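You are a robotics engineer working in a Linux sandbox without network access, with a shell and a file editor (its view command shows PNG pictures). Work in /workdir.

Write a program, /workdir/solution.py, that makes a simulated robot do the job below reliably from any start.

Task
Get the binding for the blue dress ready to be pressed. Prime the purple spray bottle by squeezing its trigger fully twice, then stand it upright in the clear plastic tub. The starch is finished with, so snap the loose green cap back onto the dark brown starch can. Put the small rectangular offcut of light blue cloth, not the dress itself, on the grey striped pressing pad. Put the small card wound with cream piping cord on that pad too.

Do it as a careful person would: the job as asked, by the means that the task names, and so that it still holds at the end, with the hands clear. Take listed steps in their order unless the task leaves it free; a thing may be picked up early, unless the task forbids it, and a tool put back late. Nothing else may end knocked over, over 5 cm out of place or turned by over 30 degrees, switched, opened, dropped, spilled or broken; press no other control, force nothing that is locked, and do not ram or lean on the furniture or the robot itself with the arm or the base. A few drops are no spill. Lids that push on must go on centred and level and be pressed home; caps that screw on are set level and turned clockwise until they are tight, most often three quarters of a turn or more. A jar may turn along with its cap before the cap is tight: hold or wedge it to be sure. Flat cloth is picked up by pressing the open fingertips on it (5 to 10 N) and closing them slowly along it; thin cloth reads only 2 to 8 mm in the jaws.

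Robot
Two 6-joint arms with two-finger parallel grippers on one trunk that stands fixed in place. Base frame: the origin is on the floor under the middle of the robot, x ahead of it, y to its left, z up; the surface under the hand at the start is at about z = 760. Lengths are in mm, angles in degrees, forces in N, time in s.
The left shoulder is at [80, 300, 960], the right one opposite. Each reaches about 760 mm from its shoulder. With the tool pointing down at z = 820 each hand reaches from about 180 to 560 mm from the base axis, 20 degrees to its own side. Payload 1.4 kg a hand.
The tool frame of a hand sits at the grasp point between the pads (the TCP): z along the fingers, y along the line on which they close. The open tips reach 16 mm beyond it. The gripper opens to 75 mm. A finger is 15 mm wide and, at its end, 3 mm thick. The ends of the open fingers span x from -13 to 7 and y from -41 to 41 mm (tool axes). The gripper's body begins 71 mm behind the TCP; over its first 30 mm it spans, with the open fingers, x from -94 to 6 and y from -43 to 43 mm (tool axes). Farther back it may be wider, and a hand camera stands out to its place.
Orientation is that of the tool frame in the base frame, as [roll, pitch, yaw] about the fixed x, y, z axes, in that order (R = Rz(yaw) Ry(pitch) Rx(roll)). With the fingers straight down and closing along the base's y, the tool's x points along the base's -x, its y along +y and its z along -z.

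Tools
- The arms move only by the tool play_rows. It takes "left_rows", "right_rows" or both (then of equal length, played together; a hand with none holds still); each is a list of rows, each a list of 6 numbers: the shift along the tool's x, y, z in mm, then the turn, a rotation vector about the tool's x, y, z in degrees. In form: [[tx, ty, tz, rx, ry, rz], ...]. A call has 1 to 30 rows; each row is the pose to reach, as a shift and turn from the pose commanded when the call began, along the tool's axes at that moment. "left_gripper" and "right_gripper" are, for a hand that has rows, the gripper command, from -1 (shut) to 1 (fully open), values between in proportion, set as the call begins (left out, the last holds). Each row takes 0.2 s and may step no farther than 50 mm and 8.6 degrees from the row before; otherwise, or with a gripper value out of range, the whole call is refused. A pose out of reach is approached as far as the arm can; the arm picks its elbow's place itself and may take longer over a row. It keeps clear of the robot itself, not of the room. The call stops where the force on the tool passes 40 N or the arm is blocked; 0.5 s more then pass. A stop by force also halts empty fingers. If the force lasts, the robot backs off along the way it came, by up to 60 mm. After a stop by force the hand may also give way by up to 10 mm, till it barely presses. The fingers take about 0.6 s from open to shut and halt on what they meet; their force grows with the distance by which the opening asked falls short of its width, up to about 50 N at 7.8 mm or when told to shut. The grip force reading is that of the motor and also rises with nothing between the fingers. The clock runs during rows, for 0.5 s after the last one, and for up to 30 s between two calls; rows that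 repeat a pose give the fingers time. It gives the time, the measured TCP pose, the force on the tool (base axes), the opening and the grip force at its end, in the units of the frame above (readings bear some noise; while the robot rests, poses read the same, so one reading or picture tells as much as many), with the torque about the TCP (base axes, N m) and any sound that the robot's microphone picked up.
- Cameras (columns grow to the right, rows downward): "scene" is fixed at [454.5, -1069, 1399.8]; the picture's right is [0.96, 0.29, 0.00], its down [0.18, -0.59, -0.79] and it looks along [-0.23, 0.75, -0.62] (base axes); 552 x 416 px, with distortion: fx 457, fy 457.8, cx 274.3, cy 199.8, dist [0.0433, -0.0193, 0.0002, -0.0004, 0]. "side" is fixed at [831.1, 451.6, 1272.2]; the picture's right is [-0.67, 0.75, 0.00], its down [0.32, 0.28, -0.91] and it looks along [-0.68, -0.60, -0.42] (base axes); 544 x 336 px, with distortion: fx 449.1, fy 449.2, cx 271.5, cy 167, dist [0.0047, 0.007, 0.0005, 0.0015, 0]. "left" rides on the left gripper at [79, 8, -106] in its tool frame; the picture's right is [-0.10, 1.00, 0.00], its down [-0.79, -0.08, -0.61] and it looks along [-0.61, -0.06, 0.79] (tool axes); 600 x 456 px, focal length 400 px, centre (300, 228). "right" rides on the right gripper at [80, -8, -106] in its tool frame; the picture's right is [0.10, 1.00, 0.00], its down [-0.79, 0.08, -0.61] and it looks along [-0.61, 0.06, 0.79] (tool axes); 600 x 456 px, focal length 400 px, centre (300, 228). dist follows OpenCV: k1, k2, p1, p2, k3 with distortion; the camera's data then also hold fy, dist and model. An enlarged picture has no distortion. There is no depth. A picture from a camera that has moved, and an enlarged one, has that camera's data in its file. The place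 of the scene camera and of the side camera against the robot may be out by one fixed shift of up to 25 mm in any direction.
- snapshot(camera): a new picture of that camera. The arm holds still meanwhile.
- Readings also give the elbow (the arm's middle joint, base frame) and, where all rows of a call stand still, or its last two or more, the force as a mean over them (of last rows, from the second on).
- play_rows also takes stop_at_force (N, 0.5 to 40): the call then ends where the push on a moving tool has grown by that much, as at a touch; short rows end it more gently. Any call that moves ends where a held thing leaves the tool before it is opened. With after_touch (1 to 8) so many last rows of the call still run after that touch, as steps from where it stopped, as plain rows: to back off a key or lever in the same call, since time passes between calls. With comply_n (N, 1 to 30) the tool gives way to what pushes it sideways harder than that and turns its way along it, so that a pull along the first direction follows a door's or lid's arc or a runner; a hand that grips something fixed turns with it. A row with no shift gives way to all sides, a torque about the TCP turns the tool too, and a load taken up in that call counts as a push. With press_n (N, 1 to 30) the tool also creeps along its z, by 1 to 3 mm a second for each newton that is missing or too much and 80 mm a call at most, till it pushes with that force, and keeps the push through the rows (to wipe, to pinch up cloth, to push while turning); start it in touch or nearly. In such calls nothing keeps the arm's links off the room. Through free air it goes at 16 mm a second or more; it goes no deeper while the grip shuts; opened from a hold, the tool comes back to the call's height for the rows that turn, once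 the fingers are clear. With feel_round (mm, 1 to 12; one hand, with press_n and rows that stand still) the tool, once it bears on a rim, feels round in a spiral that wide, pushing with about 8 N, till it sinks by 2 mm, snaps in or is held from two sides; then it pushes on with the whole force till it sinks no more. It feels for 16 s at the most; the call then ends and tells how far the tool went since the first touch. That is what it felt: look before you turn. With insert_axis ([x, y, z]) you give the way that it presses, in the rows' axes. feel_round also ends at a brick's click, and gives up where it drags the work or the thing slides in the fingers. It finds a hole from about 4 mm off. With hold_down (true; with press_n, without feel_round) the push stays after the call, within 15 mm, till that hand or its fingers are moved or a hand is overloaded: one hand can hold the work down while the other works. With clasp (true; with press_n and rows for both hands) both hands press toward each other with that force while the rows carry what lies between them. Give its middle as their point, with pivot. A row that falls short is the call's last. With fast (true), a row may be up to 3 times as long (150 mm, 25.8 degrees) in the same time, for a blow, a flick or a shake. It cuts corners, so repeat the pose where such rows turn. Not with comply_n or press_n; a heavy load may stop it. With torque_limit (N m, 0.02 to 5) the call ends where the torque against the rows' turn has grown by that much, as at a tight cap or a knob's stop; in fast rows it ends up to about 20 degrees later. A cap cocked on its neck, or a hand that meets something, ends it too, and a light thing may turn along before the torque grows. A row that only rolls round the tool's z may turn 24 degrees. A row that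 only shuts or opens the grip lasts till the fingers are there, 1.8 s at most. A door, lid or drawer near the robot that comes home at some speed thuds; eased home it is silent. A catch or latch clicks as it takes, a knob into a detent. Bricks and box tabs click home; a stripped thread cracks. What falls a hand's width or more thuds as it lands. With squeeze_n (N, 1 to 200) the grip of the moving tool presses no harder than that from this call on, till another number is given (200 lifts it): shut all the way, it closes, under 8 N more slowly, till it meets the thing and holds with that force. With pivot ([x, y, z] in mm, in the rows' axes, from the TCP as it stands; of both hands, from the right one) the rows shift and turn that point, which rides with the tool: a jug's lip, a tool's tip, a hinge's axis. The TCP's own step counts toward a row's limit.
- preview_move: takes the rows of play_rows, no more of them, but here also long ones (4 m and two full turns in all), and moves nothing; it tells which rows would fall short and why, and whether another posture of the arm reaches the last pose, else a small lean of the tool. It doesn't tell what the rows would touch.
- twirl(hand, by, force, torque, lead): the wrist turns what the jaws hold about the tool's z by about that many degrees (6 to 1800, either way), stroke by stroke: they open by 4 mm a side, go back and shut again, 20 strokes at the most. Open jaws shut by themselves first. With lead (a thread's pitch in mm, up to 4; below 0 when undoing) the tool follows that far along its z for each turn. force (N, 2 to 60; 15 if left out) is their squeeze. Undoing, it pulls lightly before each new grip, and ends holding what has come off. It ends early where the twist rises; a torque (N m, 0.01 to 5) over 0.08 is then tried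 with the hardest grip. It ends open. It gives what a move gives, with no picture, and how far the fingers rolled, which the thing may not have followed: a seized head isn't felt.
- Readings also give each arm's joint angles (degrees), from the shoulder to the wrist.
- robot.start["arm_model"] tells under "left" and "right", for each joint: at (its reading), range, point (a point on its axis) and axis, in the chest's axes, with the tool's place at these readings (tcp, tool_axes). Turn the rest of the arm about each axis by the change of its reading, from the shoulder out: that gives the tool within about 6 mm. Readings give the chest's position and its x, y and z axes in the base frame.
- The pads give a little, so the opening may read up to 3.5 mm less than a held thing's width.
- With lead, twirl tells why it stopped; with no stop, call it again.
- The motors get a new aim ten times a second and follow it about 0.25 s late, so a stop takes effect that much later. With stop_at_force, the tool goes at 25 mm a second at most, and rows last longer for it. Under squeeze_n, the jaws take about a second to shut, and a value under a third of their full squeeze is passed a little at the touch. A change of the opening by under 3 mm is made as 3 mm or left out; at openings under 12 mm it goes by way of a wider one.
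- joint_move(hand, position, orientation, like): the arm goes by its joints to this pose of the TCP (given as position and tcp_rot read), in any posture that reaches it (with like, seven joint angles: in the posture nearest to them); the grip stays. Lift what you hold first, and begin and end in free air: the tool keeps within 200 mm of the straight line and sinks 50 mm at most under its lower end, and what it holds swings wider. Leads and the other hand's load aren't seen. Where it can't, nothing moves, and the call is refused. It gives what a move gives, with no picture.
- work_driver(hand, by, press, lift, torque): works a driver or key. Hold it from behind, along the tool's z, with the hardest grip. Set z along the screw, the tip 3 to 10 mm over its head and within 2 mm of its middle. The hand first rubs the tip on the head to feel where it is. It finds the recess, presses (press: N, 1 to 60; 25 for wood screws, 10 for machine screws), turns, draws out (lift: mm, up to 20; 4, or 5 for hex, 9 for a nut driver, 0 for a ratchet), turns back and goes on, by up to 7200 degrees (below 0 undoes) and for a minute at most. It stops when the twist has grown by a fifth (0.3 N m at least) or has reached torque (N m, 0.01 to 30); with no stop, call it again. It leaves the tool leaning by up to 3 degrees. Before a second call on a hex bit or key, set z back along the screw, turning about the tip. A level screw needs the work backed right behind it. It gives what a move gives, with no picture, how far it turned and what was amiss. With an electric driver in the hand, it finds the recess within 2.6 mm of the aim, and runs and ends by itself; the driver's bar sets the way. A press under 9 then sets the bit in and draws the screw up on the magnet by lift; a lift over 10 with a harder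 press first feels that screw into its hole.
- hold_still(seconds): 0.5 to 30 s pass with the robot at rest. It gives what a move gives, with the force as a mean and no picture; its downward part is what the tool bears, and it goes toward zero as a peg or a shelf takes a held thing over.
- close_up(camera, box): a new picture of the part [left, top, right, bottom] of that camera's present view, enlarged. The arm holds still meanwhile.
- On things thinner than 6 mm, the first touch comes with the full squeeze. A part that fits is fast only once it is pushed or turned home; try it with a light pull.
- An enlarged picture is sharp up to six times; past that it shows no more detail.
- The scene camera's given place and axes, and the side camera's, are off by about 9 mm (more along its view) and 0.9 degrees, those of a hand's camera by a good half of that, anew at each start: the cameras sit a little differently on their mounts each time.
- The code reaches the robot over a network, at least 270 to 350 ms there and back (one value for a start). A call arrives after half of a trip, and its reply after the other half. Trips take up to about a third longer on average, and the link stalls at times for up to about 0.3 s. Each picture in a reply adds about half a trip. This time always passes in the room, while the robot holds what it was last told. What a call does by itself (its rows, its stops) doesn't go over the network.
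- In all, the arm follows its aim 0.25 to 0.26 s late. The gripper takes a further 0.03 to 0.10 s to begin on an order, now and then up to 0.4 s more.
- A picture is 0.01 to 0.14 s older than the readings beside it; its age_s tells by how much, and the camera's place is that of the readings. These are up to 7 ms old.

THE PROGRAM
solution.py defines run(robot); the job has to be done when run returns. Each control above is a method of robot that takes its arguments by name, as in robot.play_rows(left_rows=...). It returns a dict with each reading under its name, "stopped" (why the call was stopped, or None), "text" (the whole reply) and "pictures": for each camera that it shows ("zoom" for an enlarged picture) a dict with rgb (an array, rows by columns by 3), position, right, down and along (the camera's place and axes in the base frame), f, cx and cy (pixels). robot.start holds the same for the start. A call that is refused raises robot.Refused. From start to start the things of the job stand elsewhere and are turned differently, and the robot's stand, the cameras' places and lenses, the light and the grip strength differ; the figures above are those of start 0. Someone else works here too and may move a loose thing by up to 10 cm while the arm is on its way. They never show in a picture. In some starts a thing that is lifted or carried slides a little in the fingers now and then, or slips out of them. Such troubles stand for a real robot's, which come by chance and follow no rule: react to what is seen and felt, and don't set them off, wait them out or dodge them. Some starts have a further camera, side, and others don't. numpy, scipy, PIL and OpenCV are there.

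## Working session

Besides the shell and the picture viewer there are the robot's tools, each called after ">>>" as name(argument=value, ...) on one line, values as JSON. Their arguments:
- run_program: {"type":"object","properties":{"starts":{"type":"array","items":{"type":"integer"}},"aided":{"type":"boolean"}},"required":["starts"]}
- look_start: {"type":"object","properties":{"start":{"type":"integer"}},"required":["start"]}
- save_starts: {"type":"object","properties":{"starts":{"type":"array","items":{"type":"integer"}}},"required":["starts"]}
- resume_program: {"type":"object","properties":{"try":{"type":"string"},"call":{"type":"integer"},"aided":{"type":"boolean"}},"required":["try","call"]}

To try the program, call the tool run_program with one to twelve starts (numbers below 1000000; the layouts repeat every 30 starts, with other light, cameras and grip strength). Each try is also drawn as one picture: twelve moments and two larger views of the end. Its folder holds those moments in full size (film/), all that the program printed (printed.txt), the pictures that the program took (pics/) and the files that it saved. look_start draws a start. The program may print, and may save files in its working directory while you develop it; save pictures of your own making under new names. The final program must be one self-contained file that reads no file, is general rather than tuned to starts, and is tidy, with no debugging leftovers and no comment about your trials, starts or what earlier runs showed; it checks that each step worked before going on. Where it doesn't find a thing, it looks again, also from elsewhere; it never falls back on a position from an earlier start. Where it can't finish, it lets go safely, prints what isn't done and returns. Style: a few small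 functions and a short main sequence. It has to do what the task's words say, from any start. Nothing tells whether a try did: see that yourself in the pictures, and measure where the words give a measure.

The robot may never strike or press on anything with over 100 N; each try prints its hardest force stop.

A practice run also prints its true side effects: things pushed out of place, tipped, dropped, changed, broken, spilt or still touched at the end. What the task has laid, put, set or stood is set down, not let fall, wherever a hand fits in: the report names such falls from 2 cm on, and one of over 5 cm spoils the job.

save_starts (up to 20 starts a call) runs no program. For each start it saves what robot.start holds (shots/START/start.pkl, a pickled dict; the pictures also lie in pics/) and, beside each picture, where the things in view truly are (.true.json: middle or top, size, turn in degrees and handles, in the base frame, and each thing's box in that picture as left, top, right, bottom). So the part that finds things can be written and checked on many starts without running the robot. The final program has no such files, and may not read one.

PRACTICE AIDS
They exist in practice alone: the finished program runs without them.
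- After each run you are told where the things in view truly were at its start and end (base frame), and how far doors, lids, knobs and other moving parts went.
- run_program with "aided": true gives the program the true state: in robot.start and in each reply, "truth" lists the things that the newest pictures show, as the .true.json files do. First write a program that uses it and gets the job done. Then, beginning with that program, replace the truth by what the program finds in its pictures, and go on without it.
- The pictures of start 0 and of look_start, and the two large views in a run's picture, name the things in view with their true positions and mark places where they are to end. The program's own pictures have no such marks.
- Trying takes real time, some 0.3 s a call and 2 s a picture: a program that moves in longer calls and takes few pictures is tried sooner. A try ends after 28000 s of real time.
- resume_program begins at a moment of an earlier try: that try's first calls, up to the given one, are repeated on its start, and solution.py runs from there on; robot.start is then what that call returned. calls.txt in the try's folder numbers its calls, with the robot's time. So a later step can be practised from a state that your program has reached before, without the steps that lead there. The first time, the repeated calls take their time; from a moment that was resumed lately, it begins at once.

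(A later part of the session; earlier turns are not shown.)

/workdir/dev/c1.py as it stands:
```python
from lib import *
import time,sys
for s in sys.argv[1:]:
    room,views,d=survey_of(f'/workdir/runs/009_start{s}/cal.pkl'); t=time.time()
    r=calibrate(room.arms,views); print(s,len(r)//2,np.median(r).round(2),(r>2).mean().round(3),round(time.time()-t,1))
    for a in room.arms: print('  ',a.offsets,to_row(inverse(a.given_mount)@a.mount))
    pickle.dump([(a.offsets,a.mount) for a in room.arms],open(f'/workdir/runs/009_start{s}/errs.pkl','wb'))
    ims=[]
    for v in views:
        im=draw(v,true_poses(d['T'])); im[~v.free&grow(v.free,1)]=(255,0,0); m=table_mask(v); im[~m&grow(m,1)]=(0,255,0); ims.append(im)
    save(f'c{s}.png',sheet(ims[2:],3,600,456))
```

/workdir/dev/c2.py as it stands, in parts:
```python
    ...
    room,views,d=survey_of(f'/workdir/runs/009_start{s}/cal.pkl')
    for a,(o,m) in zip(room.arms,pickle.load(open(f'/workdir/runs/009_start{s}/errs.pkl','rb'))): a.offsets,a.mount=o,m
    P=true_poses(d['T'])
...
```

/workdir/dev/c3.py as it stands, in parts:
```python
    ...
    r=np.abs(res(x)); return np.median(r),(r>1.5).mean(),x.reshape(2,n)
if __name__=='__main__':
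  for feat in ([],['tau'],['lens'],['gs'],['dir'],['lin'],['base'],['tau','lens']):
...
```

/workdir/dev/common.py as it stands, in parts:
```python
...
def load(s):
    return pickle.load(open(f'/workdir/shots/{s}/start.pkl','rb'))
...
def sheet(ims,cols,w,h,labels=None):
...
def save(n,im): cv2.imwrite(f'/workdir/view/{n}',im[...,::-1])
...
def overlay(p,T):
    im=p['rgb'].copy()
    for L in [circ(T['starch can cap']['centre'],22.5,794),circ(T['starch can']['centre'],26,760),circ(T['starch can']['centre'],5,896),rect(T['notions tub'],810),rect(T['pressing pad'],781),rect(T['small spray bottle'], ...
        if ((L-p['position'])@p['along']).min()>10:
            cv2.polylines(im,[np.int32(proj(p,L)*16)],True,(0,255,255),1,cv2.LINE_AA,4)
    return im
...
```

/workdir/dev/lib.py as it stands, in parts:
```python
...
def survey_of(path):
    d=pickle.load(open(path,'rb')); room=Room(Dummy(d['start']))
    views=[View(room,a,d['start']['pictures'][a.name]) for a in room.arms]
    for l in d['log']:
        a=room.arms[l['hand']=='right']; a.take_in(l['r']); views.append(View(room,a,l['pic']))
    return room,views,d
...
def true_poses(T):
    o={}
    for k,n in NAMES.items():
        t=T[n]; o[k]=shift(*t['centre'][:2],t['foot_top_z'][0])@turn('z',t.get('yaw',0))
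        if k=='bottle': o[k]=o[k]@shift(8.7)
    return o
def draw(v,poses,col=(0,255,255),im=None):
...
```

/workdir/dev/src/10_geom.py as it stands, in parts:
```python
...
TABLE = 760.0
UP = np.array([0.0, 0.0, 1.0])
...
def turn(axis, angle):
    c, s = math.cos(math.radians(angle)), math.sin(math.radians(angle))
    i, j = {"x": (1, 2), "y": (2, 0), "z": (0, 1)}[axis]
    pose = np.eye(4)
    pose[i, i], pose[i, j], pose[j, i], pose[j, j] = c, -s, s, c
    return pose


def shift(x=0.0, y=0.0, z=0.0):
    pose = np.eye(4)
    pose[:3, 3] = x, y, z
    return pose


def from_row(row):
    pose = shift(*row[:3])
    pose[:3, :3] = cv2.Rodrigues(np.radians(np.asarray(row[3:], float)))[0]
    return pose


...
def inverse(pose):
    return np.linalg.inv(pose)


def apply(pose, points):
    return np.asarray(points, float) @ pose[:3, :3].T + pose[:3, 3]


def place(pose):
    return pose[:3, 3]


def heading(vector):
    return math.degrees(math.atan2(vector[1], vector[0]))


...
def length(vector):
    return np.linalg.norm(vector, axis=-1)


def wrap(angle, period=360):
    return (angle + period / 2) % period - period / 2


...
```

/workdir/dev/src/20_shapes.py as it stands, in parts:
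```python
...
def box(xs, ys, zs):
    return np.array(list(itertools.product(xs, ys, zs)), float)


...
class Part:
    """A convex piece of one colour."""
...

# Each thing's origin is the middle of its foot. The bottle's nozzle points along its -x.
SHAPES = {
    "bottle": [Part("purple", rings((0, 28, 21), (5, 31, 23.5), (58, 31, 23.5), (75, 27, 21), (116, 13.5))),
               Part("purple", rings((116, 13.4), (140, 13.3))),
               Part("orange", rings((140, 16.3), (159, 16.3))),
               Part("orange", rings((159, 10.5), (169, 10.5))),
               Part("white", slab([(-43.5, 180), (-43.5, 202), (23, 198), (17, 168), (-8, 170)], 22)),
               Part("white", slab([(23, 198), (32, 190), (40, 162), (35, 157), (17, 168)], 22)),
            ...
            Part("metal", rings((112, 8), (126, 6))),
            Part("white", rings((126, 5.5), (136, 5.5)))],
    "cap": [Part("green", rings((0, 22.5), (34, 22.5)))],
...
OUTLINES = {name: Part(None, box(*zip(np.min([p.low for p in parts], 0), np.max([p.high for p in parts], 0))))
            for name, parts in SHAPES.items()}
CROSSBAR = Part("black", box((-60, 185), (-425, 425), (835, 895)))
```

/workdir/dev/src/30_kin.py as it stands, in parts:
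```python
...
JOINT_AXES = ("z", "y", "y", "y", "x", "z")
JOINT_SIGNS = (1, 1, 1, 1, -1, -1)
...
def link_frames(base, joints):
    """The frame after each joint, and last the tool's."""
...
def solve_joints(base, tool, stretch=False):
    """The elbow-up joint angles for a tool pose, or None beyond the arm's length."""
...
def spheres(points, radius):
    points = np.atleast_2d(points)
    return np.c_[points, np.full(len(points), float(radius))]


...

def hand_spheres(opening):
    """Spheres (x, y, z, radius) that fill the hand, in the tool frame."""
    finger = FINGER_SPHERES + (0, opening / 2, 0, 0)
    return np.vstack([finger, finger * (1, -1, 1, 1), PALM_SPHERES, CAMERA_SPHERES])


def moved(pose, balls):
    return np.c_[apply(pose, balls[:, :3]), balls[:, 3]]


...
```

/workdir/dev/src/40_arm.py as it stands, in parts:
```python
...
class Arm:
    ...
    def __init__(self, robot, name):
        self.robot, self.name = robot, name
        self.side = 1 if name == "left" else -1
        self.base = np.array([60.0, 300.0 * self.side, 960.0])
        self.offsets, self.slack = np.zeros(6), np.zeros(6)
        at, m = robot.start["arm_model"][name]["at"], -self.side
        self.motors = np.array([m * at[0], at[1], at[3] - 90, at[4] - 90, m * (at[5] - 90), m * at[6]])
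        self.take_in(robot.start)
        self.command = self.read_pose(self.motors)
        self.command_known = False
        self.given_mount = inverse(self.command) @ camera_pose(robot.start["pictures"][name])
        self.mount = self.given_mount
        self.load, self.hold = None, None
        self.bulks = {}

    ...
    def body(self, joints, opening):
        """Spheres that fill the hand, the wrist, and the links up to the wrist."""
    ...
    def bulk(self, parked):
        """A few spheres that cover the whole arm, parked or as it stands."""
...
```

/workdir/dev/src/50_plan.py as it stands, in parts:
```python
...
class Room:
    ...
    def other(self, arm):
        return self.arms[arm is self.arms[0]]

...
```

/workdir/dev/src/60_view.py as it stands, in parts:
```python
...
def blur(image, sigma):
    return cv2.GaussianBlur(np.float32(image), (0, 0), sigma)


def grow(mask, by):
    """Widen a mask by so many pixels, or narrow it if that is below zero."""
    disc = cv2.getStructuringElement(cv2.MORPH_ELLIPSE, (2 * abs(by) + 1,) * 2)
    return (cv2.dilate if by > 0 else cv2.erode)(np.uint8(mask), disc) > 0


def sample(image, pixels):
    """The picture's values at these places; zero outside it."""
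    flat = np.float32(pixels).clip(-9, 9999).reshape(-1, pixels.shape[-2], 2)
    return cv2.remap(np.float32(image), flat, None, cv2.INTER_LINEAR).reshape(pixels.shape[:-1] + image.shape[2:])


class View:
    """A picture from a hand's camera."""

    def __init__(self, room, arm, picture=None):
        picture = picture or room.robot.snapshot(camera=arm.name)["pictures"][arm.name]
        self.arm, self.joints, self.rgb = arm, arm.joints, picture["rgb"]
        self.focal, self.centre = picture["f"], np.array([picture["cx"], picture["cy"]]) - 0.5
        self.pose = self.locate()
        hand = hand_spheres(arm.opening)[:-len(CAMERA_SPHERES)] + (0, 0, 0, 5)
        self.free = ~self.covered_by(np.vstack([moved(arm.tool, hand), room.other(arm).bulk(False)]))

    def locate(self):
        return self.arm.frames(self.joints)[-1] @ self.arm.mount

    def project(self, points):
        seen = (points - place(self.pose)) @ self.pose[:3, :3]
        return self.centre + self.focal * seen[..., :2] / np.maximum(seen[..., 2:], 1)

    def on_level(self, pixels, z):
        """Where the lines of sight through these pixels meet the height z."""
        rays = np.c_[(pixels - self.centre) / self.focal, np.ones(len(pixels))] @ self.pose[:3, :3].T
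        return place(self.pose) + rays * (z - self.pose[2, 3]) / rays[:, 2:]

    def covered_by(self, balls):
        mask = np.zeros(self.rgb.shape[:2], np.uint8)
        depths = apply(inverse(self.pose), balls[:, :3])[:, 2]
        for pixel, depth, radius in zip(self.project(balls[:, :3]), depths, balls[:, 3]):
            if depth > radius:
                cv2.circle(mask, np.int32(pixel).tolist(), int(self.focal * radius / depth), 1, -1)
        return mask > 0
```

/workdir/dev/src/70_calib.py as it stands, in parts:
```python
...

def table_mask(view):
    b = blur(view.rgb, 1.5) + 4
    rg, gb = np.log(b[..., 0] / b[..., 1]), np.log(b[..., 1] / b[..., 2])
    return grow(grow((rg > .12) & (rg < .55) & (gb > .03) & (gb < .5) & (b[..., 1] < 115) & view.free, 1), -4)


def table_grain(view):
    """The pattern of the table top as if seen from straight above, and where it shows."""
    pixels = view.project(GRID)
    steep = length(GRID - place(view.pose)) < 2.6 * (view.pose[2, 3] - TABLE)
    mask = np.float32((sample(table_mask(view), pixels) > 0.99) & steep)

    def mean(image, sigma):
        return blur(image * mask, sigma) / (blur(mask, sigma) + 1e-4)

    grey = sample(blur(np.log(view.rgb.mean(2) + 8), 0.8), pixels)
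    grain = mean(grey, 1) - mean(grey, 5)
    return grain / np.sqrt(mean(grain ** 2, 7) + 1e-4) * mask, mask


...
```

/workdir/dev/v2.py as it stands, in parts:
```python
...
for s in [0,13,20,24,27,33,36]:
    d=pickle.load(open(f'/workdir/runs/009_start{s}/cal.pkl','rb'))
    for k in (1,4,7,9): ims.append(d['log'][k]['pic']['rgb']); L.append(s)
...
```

View /workdir/view/s.png

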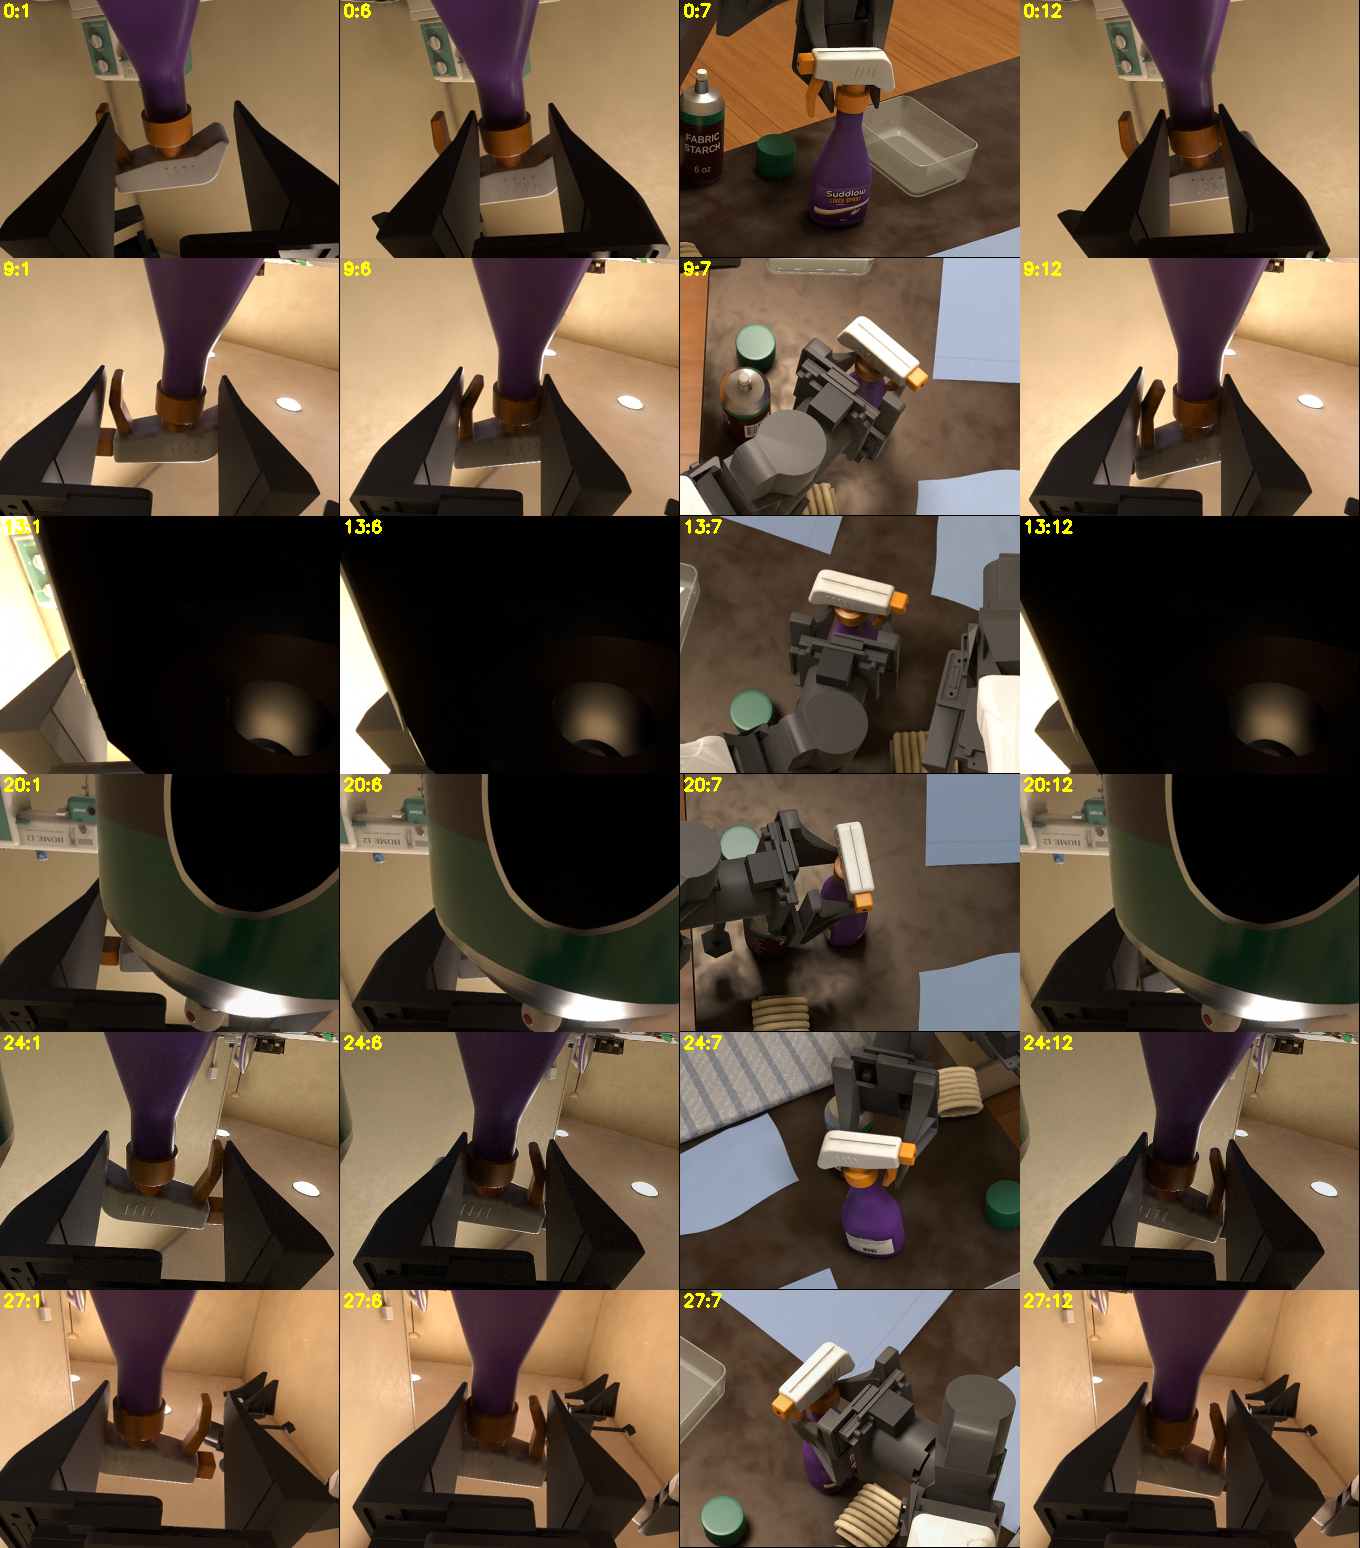

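```bash
cd /workdir/dev && cat > k1.py <<'E'
from lib import *
import sys
X=[];Y=[]
for f in glob.glob(f'/workdir/runs/{sys.argv[1]}_*/log.pkl'):
    for l in pickle.load(open(f,'rb')):
        if not l['known']: continue
        h=l['hand']; base=np.array([60,300 if h=='left' else -300,960.]); fr=link_frames(base,l['q']); F=np.array(l['r'][h+'_contact_force']);M=np.array(l['r'][h+'_torque'])
        tau=[s*x[:3,'xyz'.index(a)]@(M+np.cross(place(fr[-1])-place(x),F)/1000) for x,a,s in zip(fr,JOINT_AXES,JOINT_SIGNS)]
        X.append(np.radians(l['q']-solve_joints(base,l['cmd'],True)));Y.append(tau)
X=np.array(X);Y=np.array(Y); print(len(X),(X*Y).sum(0)/(X*X).sum(0),[np.corrcoef(X[:,i],Y[:,i])[0,1].round(3) for i in range(6)])
E
python k1.py 010
cat > k2.py <<'E'
from lib import *
def calibrated(s):
    room,views,d=survey_of(f'/workdir/runs/009_start{s}/cal.pkl')
    for a,(o,m) in zip(room.arms,pickle.load(open(f'/workdir/runs/009_start{s}/errs.pkl','rb'))): a.offsets,a.mount=o,m
    for v in views: v.pose=v.locate()
    return room,views,d
def labels(v,d):
    P=true_poses(d['T']); L=np.zeros(v.free.shape,np.uint8); names=['none','table','cloth']
    def fill(X,k):
        if apply(inverse(v.pose),X)[:,2].min()>10: cv2.fillConvexPoly(L,np.int32(cv2.convexHull(np.float32(v.project(X)))),k)
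    yy,xx=np.mgrid[:456,:600]; W=v.on_level(np.c_[xx.ravel(),yy.ravel()],TABLE); fr=apply(inverse(v.pose),W)[:,2].reshape(456,600)>0; W=apply(inverse(P['tub']),W).reshape(456,600,3)
    L[fr&(W[...,0]>-100)&(W[...,0]<100)&(W[...,1]>-380)&(W[...,1]<200)]=1
    L[fr&(W[...,0]>190)&(W[...,0]<400)&(W[...,1]>-140)&(W[...,1]<100)]=2
    fill(np.array(d['T']['blue offcut']['corners']),2)
    parts=[(length(apply(P[k],p.points).mean(0)-place(v.pose))+1e4*(k=='pad'),k+':'+p.colour,apply(P[k],p.points)) for k in P for p in SHAPES[k]]
    for _,n,X in sorted(parts,key=lambda p:-p[0]):
        if n not in names: names.append(n)
        fill(X,names.index(n))
    return {n:grow((L==k)&v.free,-8) for k,n in enumerate(names) if k}
if __name__=='__main__':
  A={}
  for s in [9,0,13,20,24,27,33,36]:
    room,views,d=calibrated(s)
    for a in room.arms:
        B={};meds=[]
        for v in views:
            if v.arm is not a: continue
            b=np.log(blur(v.rgb,1)+4); F=np.dstack([b[...,0]-b[...,1],b[...,2]-b[...,1],b.mean(2)])
            for n,m in labels(v,d).items():
                B.setdefault(n,[]).append(F[m])
                if n=='cloth' and m.sum()>500: meds.append(np.median(F[m],0))
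        ref=np.median(np.vstack(B['cloth']),0); print(s,a.name,ref,np.std(meds,0),np.median(np.vstack(B['table']),0)-ref,np.median(np.vstack(B['pad:grey']),0)-ref,np.median(np.vstack(B['card:cream']),0)-ref)
        for n in B: A.setdefault(n,[]).append(np.vstack(B[n])-ref)
  for n in A:
    X=np.vstack(A[n]); print(n.ljust(14),len(X),*np.percentile(X,[3,15,50,85,97],axis=0).T)
E
python k2.py
```

```text
83 [14.72 62.29 47.31 -4.15  9.01  1.99] [np.float64(0.105), np.float64(0.7), np.float64(0.552), np.float64(-0.031), np.float64(0.153), np.float64(0.124)]
9 left [-0.05  0.11  5.2 ] [0.   0.01 0.04] [ 0.35 -0.42 -1.18] [ 0.13 -0.19 -0.16] [ 0.24 -0.44 -0.17]
9 right [-0.03  0.11  5.26] [0.01 0.01 0.04] [ 0.32 -0.37 -1.06] [ 0.13 -0.19 -0.1 ] [ 0.22 -0.42 -0.03]
0 left [-0.01  0.07  4.99] [0.   0.   0.05] [ 0.37 -0.46 -1.27] [ 0.18 -0.25 -1.19] [ 0.31 -0.56 -0.85]
0 right [0.03 0.02 5.2 ] [0.   0.01 0.05] [ 0.29 -0.34 -0.92] [ 0.14 -0.19 -0.27] [ 0.29 -0.44 -0.62]
13 left [-0.05  0.08  4.94] [0.01 0.01 0.12] [ 0.37 -0.45 -1.11] [ 0.14 -0.2  -0.03] [ 0.27 -0.47 -0.17]
13 right [-0.1   0.09  5.09] [0.   0.   0.05] [ 0.34 -0.4  -1.18] [ 0.13 -0.18 -0.21] [ 0.26 -0.45 -0.3 ]
20 left [-0.07  0.14  5.04] [0.01 0.01 0.07] [ 0.36 -0.42 -1.13] [ 0.14 -0.2  -0.09] [ 0.25 -0.45 -0.05]
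20 right [-0.06  0.12  5.03] [0.01 0.01 0.05] [ 0.32 -0.38 -1.08] [ 0.14 -0.2  -0.16] [ 0.26 -0.46 -0.19]
24 left [-0.08  0.15  5.04] [0.   0.01 0.04] [ 0.35 -0.41 -1.21] [ 0.14 -0.2  -0.12] [ 0.25 -0.44 -0.15]
24 right [-0.08  0.13  5.01] [0.   0.01 0.08] [ 0.31 -0.36 -0.99] [ 0.13 -0.19 -0.18] [ 0.25 -0.43 -0.12]
27 left [-0.04  0.1   5.19] [0.01 0.01 0.06] [ 0.35 -0.41 -1.14] [ 0.13 -0.19 -0.13] [ 0.27 -0.48 -0.51]
27 right [0.01 0.09 5.25] [0.   0.01 0.05] [ 0.32 -0.38 -1.04] [ 0.13 -0.19 -0.16] [ 0.23 -0.42 -0.18]
33 left [-0.05  0.08  5.01] [0.   0.01 0.02] [ 0.36 -0.45 -1.28] [ 0.14 -0.21 -0.12] [ 0.25 -0.46 -0.11]
33 right [-0.11  0.11  5.03] [0.   0.01 0.04] [ 0.3  -0.36 -1.01] [ 0.14 -0.2  -0.23] [ 0.24 -0.44 -0.06]
36 left [-0.07  0.08  4.91] [0.01 0.01 0.11] [ 0.38 -0.48 -1.31] [ 0.14 -0.21 -0.15] [ 0.24 -0.45 -0.05]
36 right [-0.05  0.04  4.97] [0.   0.   0.04] [ 0.33 -0.39 -1.16] [ 0.13 -0.18 -0.14] [ 0.23 -0.42 -0.01]
table          2715989 [0.25 0.28 0.34 0.4  0.45] [-0.67 -0.54 -0.41 -0.34 -0.31] [-1.88 -1.55 -1.14 -0.77 -0.34]
cloth          1107167 [-0.01 -0.    0.    0.01  0.02] [-0.03 -0.02  0.    0.01  0.02] [-0.13 -0.05  0.    0.06  0.12]
pad:grey       2614631 [0.09 0.11 0.13 0.16 0.2 ] [-0.33 -0.24 -0.19 -0.15 -0.13] [-1.22 -0.48 -0.16 -0.03  0.07]
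card:cream     199401 [0.15 0.22 0.25 0.3  0.41] [-0.62 -0.52 -0.45 -0.4  -0.37] [-1.69 -0.73 -0.17  0.09  0.19]
bottle:purple  225978 [0.19 0.42 0.64 0.7  0.76] [-0.43  0.01  0.5   0.63  0.67] [-1.62 -1.38 -1.08 -0.71 -0.34]
tub:clear      375124 [0.13 0.14 0.16 0.18 0.23] [-0.34 -0.3  -0.25 -0.24 -0.22] [-0.76 -0.51 -0.24 -0.1   0.01]
bottle:orange  25577 [-0.    0.19  0.62  0.71  0.78] [-2.74 -2.12 -1.31 -0.14  0.57] [-1.79 -1.44 -0.84 -0.07  0.11]
cap:green      110851 [-0.9  -0.62 -0.4  -0.04  0.31] [-0.74 -0.52 -0.4  -0.28 -0.24] [-2.2  -1.28 -0.62 -0.15  0.05]
can:brown      92635 [0.15 0.23 0.55 1.03 1.17] [-0.72 -0.55 -0.41 -0.31 -0.23] [-2.78 -2.44 -1.77 -0.84 -0.29]
bottle:white   138829 [0.01 0.1  0.15 0.22 0.34] [-0.43 -0.35 -0.23 -0.2  -0.1 ] [-1.07 -0.36  0.14  0.38  0.49]Traceback (most recent call last):
  File "/workdir/dev/k2.py", line 35, in <module>
    X=np.vstack(A[n]); print(n.ljust(14),len(X),*np.percentile(X,[3,15,50,85,97],axis=0).T)
                                                 ~~~~~~~~~~~~~^^^^^^^^^^^^^^^^^^^^^^^^^^
    return _quantile_unchecked(
        a, q, axis, out, overwrite_input, method, keepdims, weights)
    return _ureduce(a,
                    func=_quantile_ureduce_func,
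    ...<5 lines>...
                    overwrite_input=overwrite_input,
                    method=method)
    r = func(a, **kwargs)
    result = _quantile(arr,
                       quantiles=q,
    ...<2 lines>...
                       out=out,
                       weights=wgt)
    slices_having_nans = np.isnan(arr[-1, ...])
                                  ~~~^^^^^^^^^
IndexError: index -1 is out of bounds for axis 0 with size 0
```

```bash
cd /workdir/dev && python - <<'E'
s=open('src/60_view.py').read()
s=s.replace('''class View:''','''def ramp(values, none, full):
    return np.clip((values - none) / (full - none), 0, 1)


def tints(rgb):
    """For each pixel, the logarithms of red over green, of blue over green, and of the brightness."""
    logs = np.log(blur(rgb, 1) + 4)
    return np.dstack([logs[..., 0] - logs[..., 1], logs[..., 2] - logs[..., 1], logs.mean(2)])


def balance(views):
    """The tint of the light blue cloth, by which a camera's colour cast is known."""
    pixels = np.vstack([view.tints[view.free][::7] for view in views])
    pixels = pixels[(pixels[:, 2] > 4.4) & (np.abs(pixels[:, 0] + pixels[:, 1]) < 0.35)]
    blueness = pixels[:, 1] - pixels[:, 0]
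    return np.median(pixels[blueness > np.percentile(blueness, 96) - 0.06], axis=0)


# How well a tint (red, blue, light), taken against that of the cloth, fits each colour.
COLOURS = {
    "purple": lambda r, b, light: ramp(r, 0.25, 0.4) * ramp(b, -0.1, 0.1),
    "orange": lambda r, b, light: ramp(r, 0.3, 0.4) * ramp(r + b, -0.25, -0.4) * ramp(light, -2, -1.6),
    "green": lambda r, b, light: ramp(r, 0.06, -0.06) * ramp(r + b, -0.15, -0.25),
    "brown": lambda r, b, light: ramp(r + b, 0.05, 0.25) * ramp(b, 0, -0.15),
    "blue": lambda r, b, light: ramp(r - b, 0.2, 0.13) * ramp(np.abs(r + b), 0.25, 0.15) * ramp(light, -1.7, -1.3),
    "pale": lambda r, b, light: ramp(np.abs(r - b - 0.36), 0.2, 0.14) * ramp(r, 0, 0.06) * ramp(light, -1.5, -1.1),
    "cream": lambda r, b, light: (ramp(r - b, 0.46, 0.54) * ramp(r + b, -0.09, -0.14) * ramp(light, -1.2, -0.8)
                                  * ramp(np.abs(r - 0.25), 0.2, 0.14)),
    "table": lambda r, b, light: (r > 0.22) & (b < -0.27) & (r - b < 1.15) & (r + b < 0.1) & (light < -0.55),
}


class View:''')
s=s.replace('''        self.pose = self.locate()
''','''        self.pose, self.tints, self.masks = self.locate(), tints(self.rgb), {}
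''')
s=s.replace('''    def project(self''','''    def mask(self, colour):
        if colour not in self.masks:
            self.masks[colour] = np.float32(COLOURS[colour](*(self.tints - self.arm.cast).transpose(2, 0, 1)))
        return self.masks[colour]

    def project(self''')
open('src/60_view.py','w').write(s)
s=open('src/70_calib.py').read()
i=s.index('def table_mask'); j=s.index('def table_grain')
s=s[:i]+s[j:]
s=s.replace("    mask = np.float32((sample(table_mask(view), pixels) > 0.99) & steep)","    bare = grow(grow(view.mask(\"table\"), 1) & view.free, -4)\n    mask = np.float32((sample(bare, pixels) > 0.99) & steep)")
open('src/70_calib.py','w').write(s)
s=open('src/20_shapes.py').read()
for c in ('white','metal','clear','grey'): s=s.replace(f'Part("{c}"','Part("pale"')
open('src/20_shapes.py','w').write(s)
s=open('src/40_arm.py').read().replace("self.mount = self.given_mount\n","self.mount, self.cast = self.given_mount, np.float32([-0.05, 0.1, 5.1])\n"); open('src/40_arm.py','w').write(s)
s=open('lib.py').read().replace("    return room,views,d\n","    for a in room.arms: a.cast=balance([v for v in views if v.arm is a])\n    return room,views,d\n")
s+='''
PAL=dict(purple=(160,0,255),orange=(255,120,0),green=(0,255,0),brown=(255,0,0),blue=(80,140,255),pale=(220,220,220),cream=(255,255,0),table=(60,50,40))
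def classes(v): return np.uint8(sum(v.mask(c)[...,None]*np.float32(p) for c,p in PAL.items()).clip(0,255)*v.free[...,None])
def calibrated(s):
    room,views,d=survey_of(f'/workdir/runs/009_start{s}/cal.pkl')
    for a,(o,m) in zip(room.arms,pickle.load(open(f'/workdir/runs/009_start{s}/errs.pkl','rb'))): a.offsets,a.mount=o,m
    for v in views: v.pose=v.locate()
    return room,views,d
'''
open('lib.py','w').write(s)
s=open('c1.py').read().replace("m=table_mask(v); im[~m&grow(m,1)]=(0,255,0); ",""); open('c1.py','w').write(s)
E
cat > v4.py <<'E'
from lib import *
ims=[]
for s,ks in [(0,(3,6,9,12)),(9,(5,11)),(13,(6,11)),(27,(6,9)),(33,(3,11))]:
    room,views,d=calibrated(s); print(s,[a.cast for a in room.arms])
    for k in ks: ims+=[views[k].rgb,classes(views[k])]
save('s.png',sheet(ims,6,300,228))
E
python v4.py
```

```text
0 [array([-0.01,  0.07,  4.97], dtype=float32), array([0.02, 0.03, 5.19], dtype=float32)]
9 [array([-0.05,  0.11,  5.2 ], dtype=float32), array([-0.03,  0.11,  5.25], dtype=float32)]
13 [array([-0.05,  0.08,  5.11], dtype=float32), array([-0.1 ,  0.11,  5.08], dtype=float32)]
27 [array([-0.04,  0.1 ,  5.2 ], dtype=float32), array([0.01, 0.09, 5.23], dtype=float32)]
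33 [array([-0.05,  0.08,  5.  ], dtype=float32), array([-0.11,  0.12,  5.03], dtype=float32)]
```

View /workdir/view/s.png

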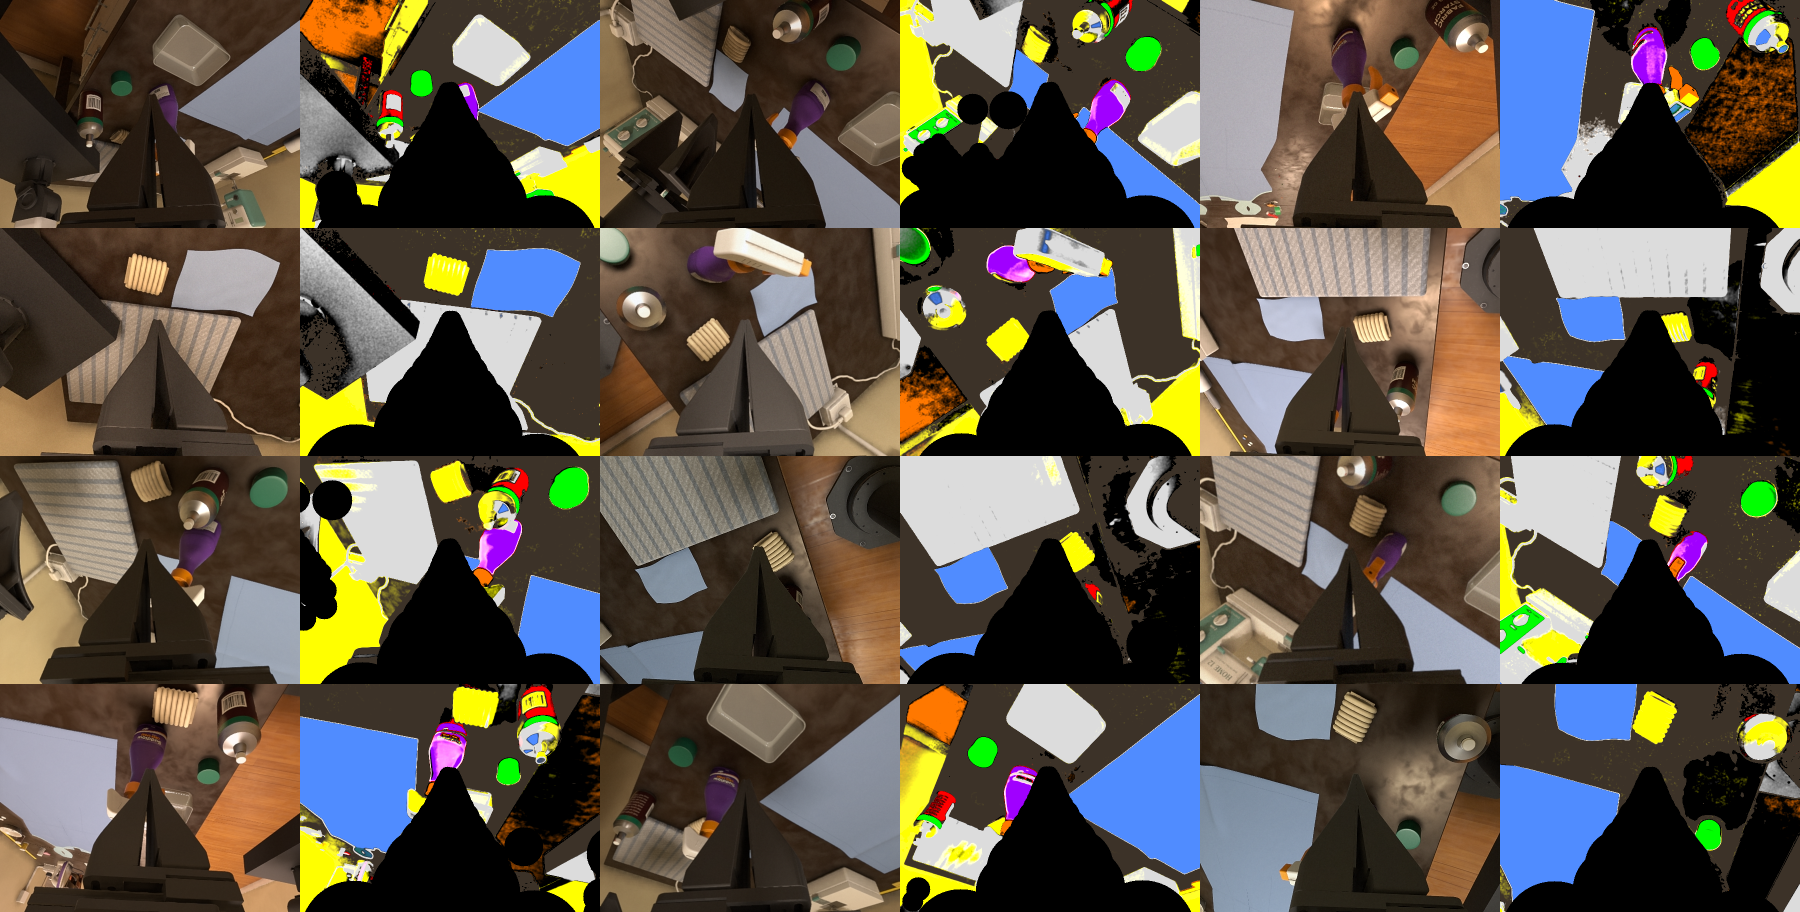

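```bash
cd /workdir/dev && python - <<'E'
s=open('src/60_view.py').read()
s=s.replace('''ramp(r + b, 0.05, 0.25) * ramp(b, 0, -0.15),''','''ramp(r + b, 0.05, 0.25) * ramp(b, -0.1, -0.22),
    "white": lambda r, b, light: (ramp(r, 0.34, 0.26) * ramp(r + b, -0.45, -0.35) * ramp(light, -1.0, -0.6)
                                  * np.maximum(ramp(r - b, 0.12, 0.2), ramp(light, 0.2, 0.27))),''')
s=s.replace('''        self.free = ~self.covered_by(np.vstack([moved(arm.tool, hand), room.other(arm).bulk(False)]))''','''        other = room.other(arm)
        rest = np.vstack([*other.body(other.joints, other.opening), CROSSBAR_SPHERES]) + (0, 0, 0, 10)
        self.free = ~self.covered_by(np.vstack([moved(arm.tool, hand), rest]))''')
s=s.replace('''    def covered_by(''','''    def silhouette(self, name, pose):
        mask = np.zeros(self.rgb.shape[:2], np.uint8)
        for part in SHAPES[name]:
            cv2.fillConvexPoly(mask, cv2.convexHull(np.int32(self.project(apply(pose, part.points)))), 1)
        return mask > 0

    def covered_by(''')
s=s.replace('''        return self.centre + self.focal * seen[..., :2] / np.maximum(seen[..., 2:], 1)''','''        return self.centre + self.focal * seen[..., :2] / np.maximum(seen[..., 2:], 10)''')
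open('src/60_view.py','w').write(s)
s=open('src/30_kin.py').read()
s=s.replace('''

def hand_spheres''','''
CROSSBAR_SPHERES = spheres(box(range(-35, 170, 28), range(-400, 401, 25), (870,)), 25)


def hand_spheres''',1).replace("18)])\n\nCROSSBAR","18)])\nCROSSBAR")
open('src/30_kin.py','w').write(s)
s=open('src/20_shapes.py').read()
s=s.replace('Part("pale", slab','Part("white", slab').replace('Part("pale", rings','Part("white", rings')
s=s.replace('''

# Each thing's origin''','''
    def entry(self, eye, points):
        """At what share of the way from the eye to each point a line of sight enters the part; infinite if never."""
        outside = self.planes[:, :3] @ eye + self.planes[:, 3] + 0.3
        nearing = (eye - points) @ self.planes[:, :3].T + 1e-9
        enter = np.where(nearing > 0, outside / nearing, 0).max(1)
        leave = np.where(nearing < 0, outside / nearing, np.inf).min(1)
        return np.where(enter < leave, enter, np.inf)


# Each thing's origin''',1)
open('src/20_shapes.py','w').write(s)
E
cat > src/75_find.py <<'E'
# ---------------------------------------------------------------- finding the things

MAP_STEP = 4
MAP = np.stack(np.meshgrid(np.arange(-140., 840, MAP_STEP), np.arange(-820., 560, MAP_STEP), [TABLE]), -1)[:, :, 0]
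# What gives a thing away: the size of a patch, and colours, each at a height and a distance from its axis.
SIGNS = {
    "bottle": ((20, 20), [("purple", 8, 0), ("purple", 70, 0), ("purple", 115, 0)]),
    "can": ((12, 12), [("green", 90, 26), ("brown", 72, 26), ("brown", 10, 26), ("white", 108, 0)]),
    "cap": ((40, 40), [("green", 4, 0), ("green", 30, 0)]),
    "card": ((64, 60), [("cream", 10, 0), ("cream", 22, 0)]),
    "pad": ((360, 290), [("pale", 20, 0)]),
    "tub": ((124, 84), [("pale", 4, 0), ("pale", 45, 0)]),
}
# How far a fit may move a pose (shifts and turns in the thing's own axes).
STANDING = np.array([30, 30, 1.5, 0.2, 0.2, 20])
HELD = np.array([8, 8, 8, 8, 8, 8])


def unhidden(view, others, z):
    """Where the view is not blocked by the robot or by those other things that reach above the height z."""
    blocked = ~view.free
    for name, pose in others.items():
        if apply(pose, OUTLINES[name].points)[:, 2].max() > TABLE + z + 18:
            blocked = blocked | view.silhouette(name, pose)
    return ~grow(blocked, 2)


def evidence(views, others, colour, z, radius=0):
    """For each place on the table, how well the views agree (-1 to 1) that this colour shows z above it."""
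    total, count = 0, 0.5
    for view in views:
        towards = (place(view.pose) - MAP) * (1, 1, 0)
        away = length(towards) + 1
        pixels = view.project(MAP + z * UP + radius * towards / away[..., None])
        seen = sample(unhidden(view, others, z), pixels) * (away < 2.2 * (view.pose[2, 3] - TABLE))
        total, count = total + seen * (2 * sample(view.mask(colour), pixels) - 1), count + seen
    return total / count


def patch(size, yaw):
    """A filter for the map that answers to a rectangle of this size with nothing like it around."""
    span = np.arange(-(n := int(length(size) / 2 / MAP_STEP) + 8), n + 1) * MAP_STEP
    beyond = (np.abs(np.dstack(np.meshgrid(span, span)) @ turn("z", yaw)[:2, :2]) - np.divide(size, 2)).max(2)
    inside, around = beyond < 0, (beyond > 4) & (beyond < 22)
    return inside / inside.sum() - around / around.sum() * (0.7 if size[0] > 30 else 0)


def resemblance(name, pose, views):
    """How well the middles of a thing's parts show their colours."""
    total = 0
    for part, view in itertools.product(SHAPES[name], views):
        pixels = view.project(apply(pose, (part.points + part.points.mean(0)) / 2))
        total += (sample(view.mask(part.colour), pixels) * sample(view.free, pixels)).mean()
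    return total


def guesses(name, views, others, near=None):
    """The poses in which the thing most likely stands."""
    size, signs = SIGNS[name]
    agreed = sum(evidence(views, others, *sign) for sign in signs) / len(signs)
    yaws = range(0, 180 if size[0] != size[1] else 1, 6)
    scores = np.array([cv2.filter2D(agreed, -1, patch(size, yaw), borderType=cv2.BORDER_CONSTANT) for yaw in yaws])
    if near is not None:
        scores[:, length(MAP[..., :2] - near[:2]) > 140] = -9
    for _ in range(3):
        k, row, column = np.unravel_index(scores.argmax(), scores.shape)
        pose = shift(*MAP[row, column]) @ turn("z", yaws[k])
        scores[:, length(MAP - place(pose)) < 40] = -9
        if name == "bottle":
            pose = max((pose @ turn("z", yaw) for yaw in range(0, 360, 10)), key=lambda p: resemblance(name, p, views))
        yield pose
        if name == "card":
            yield pose @ turn("z", 90)


def outline(view, name, pose, others):
    """For each part, its colour, the points of its outline that should show, and the outward directions there."""
    eye = place(view.pose)
    for part in SHAPES[name]:
        corners = apply(pose, part.points)
        corners = corners[cv2.convexHull(np.float32(view.project(corners)), returnPoints=False)[:, 0]]
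        sides = np.roll(corners, -1, 0) - corners
        seen = view.project(corners + sides) - view.project(corners)
        way = np.r_[0, np.cumsum(length(seen))]
        marks = np.interp(np.arange(0, way[-1], max(5, way[-1] / 120)), way, np.arange(len(way)))
        k = marks.astype(int)
        points = corners[k] + sides[k] * (marks - k)[:, None]
        outward = seen[k, ::-1] * (1, -1) / length(seen[k])[:, None]
        shows = (sample(view.free, view.project(points)[:, None] + outward[:, None] * [[-5], [0], [5]]) > 0.99).all(1)
        points, outward = points[shows], outward[shows]
        beyond = points + 2.5 * outward @ view.pose[:3, :2].T
        shows = apply(inverse(view.pose), points)[:, 2] > 40
        for thing, at in {**others, name: pose}.items() if len(points) else ():
            origin, ends = apply(inverse(at), eye), apply(inverse(at), beyond)
            if np.isfinite(OUTLINES[thing].entry(origin, ends)).any():
                for piece in set(SHAPES[thing]) - {part}:
                    shows &= piece.entry(origin, ends) > (1e9 if piece.colour == part.colour else 0.995)
        if shows.any():
            yield part.colour, points[shows], outward[shows]


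def edge_offsets(view, colour, pixels, outward, search):
    """How far outward from each pixel the colour ends; not a number where no such edge is near."""
    steps = np.arange(-search - 3, search + 4)
    lines = pixels[:, None] + outward[:, None] * steps[:, None]
    mask, rgb, free = (sample(image, lines) for image in (view.mask(colour), view.rgb, view.free))
    drop = (mask[:, :-6] + mask[:, 1:-5] - mask[:, 5:-1] - mask[:, 6:]) / 2 * free[:, :-6] * free[:, 6:]
    slope = length(rgb[:, 2:] - rgb[:, :-2])
    k = (drop * np.sqrt(slope[:, 2:-2]) * (1 - 0.4 * np.abs(steps[3:-3]) / search)).argmax(1)
    rows = np.arange(len(k))
    before, at, after = (slope[rows, k + j] for j in (1, 2, 3))
    fine = np.clip((after - before) / np.maximum(4 * at - 2 * before - 2 * after, 1), -0.7, 0.7)
    return np.where(drop[rows, k] > 0.35, k - search + fine, np.nan)


def fit(name, pose, views, others, freedoms=STANDING, searches=(22, 12, 6, 4)):
    """Draw a thing's outline onto the edges in the views. Gives its pose, how many points agree, and of how many."""
    middle = shift(z=OUTLINES[name].high[2] / 2)
    start, change, agree, count = pose @ middle, np.zeros(6), 0, 0

    def posed(change):
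        return start @ from_row(change * freedoms) @ inverse(middle)

    def misses(change):
        return np.concatenate([((view.project(apply(posed(change), points)) - goals) * outward).sum(1)
                               for view, points, outward, goals in edges])

    for search in searches:
        edges, count = [], 0
        for view in views:
            for colour, points, outward in outline(view, name, pose, others):
                pixels = view.project(points)
                goals = pixels + outward * edge_offsets(view, colour, pixels, outward, search)[:, None]
                found, count = np.isfinite(goals[:, 0]), count + len(points)
                if found.any():
                    edges.append((view, apply(inverse(pose), points[found]), outward[found], goals[found]))
        if not edges:
            return pose, 0, count
        for tolerance in (search, search / 2, search / 4):
            miss = misses(change)
            slopes = np.array([misses(change + 1e-3 * step) - miss for step in np.eye(6)]) / 1e-3
            weighted = slopes / (1 + (miss / tolerance) ** 2) * min(0.3, 25 / len(miss))
            change -= np.linalg.solve(weighted @ slopes.T + np.eye(6), weighted @ miss + change)
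        pose, agree = posed(change), int((np.abs(misses(change)) < 2.5).sum())
    return pose, agree, count


def search(name, views, others, near=None):
    """The thing's pose, or None if the views do not show it."""
    fits = [fit(name, guess, views, others) for guess in guesses(name, views, others, near)]
    pose, agree, count = max(fits, key=lambda found: found[1] / (found[2] + 30))
    return pose if agree > 0.4 * (count + 30) else None


E
sed -i 's/^    flat = np.float32(pixels).clip(-9, 9999).reshape(-1, pixels.shape\[-2\], 2)/&/' src/60_view.py
cat > f1.py <<'E'
from lib import *
import sys,time
for s in sys.argv[1:]:
    room,views,d=calibrated(s); P=true_poses(d['T']); F={}; print('start',s)
    for name in SIGNS:
        t=time.time(); fits=[fit(name,g,views,F) for g in guesses(name,views,F)]
        pose=max(fits,key=lambda f:f[1]/(f[2]+30))[0]; per=[]
        for a in room.arms:
            p,ag,c=fit(name,pose,[v for v in views if v.arm is a],F,searches=(6,4)); per.append(place(p)-place(P[name]))
        F[name]=pose
        print('  ',name.ljust(6),np.array([f[1]/(f[2]+30) for f in fits]),(place(pose)-place(P[name])).round(1),round(wrap(heading(pose[:,0])-heading(P[name][:,0]),360 if name=='bottle' else 180),1) if name not in('can','cap') else '',(per[0]-per[1]).round(1),round(time.time()-t,1))
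    save(f'f{s}.png',sheet([draw(v,F) for v in views[2:]],3,600,456))
E
python c1.py 9 0 13 20 24 27 33 36 | grep -v '^ '; python f1.py 9 0 13 20 24 27 33 36
```

```text
9 2095 0.7 0.082 7.3
0 976 0.64 0.059 6.6
13 1974 0.62 0.063 7.5
20 2078 0.54 0.051 7.5
24 1672 0.5 0.024 7.4
27 1877 0.59 0.07 7.4
33 1801 0.54 0.045 8.4
36 2221 0.66 0.093 7.9
start 9Traceback (most recent call last):
  File "/workdir/dev/f1.py", line 6, in <module>
    t=time.time(); fits=[fit(name,g,views,F) for g in guesses(name,views,F)]
                         ~~~^^^^^^^^^^^^^^^^
  File "<string>", line 826, in fit
  File "<string>", line 782, in outline
IndexError: index 6 is out of bounds for axis 0 with size 6
```

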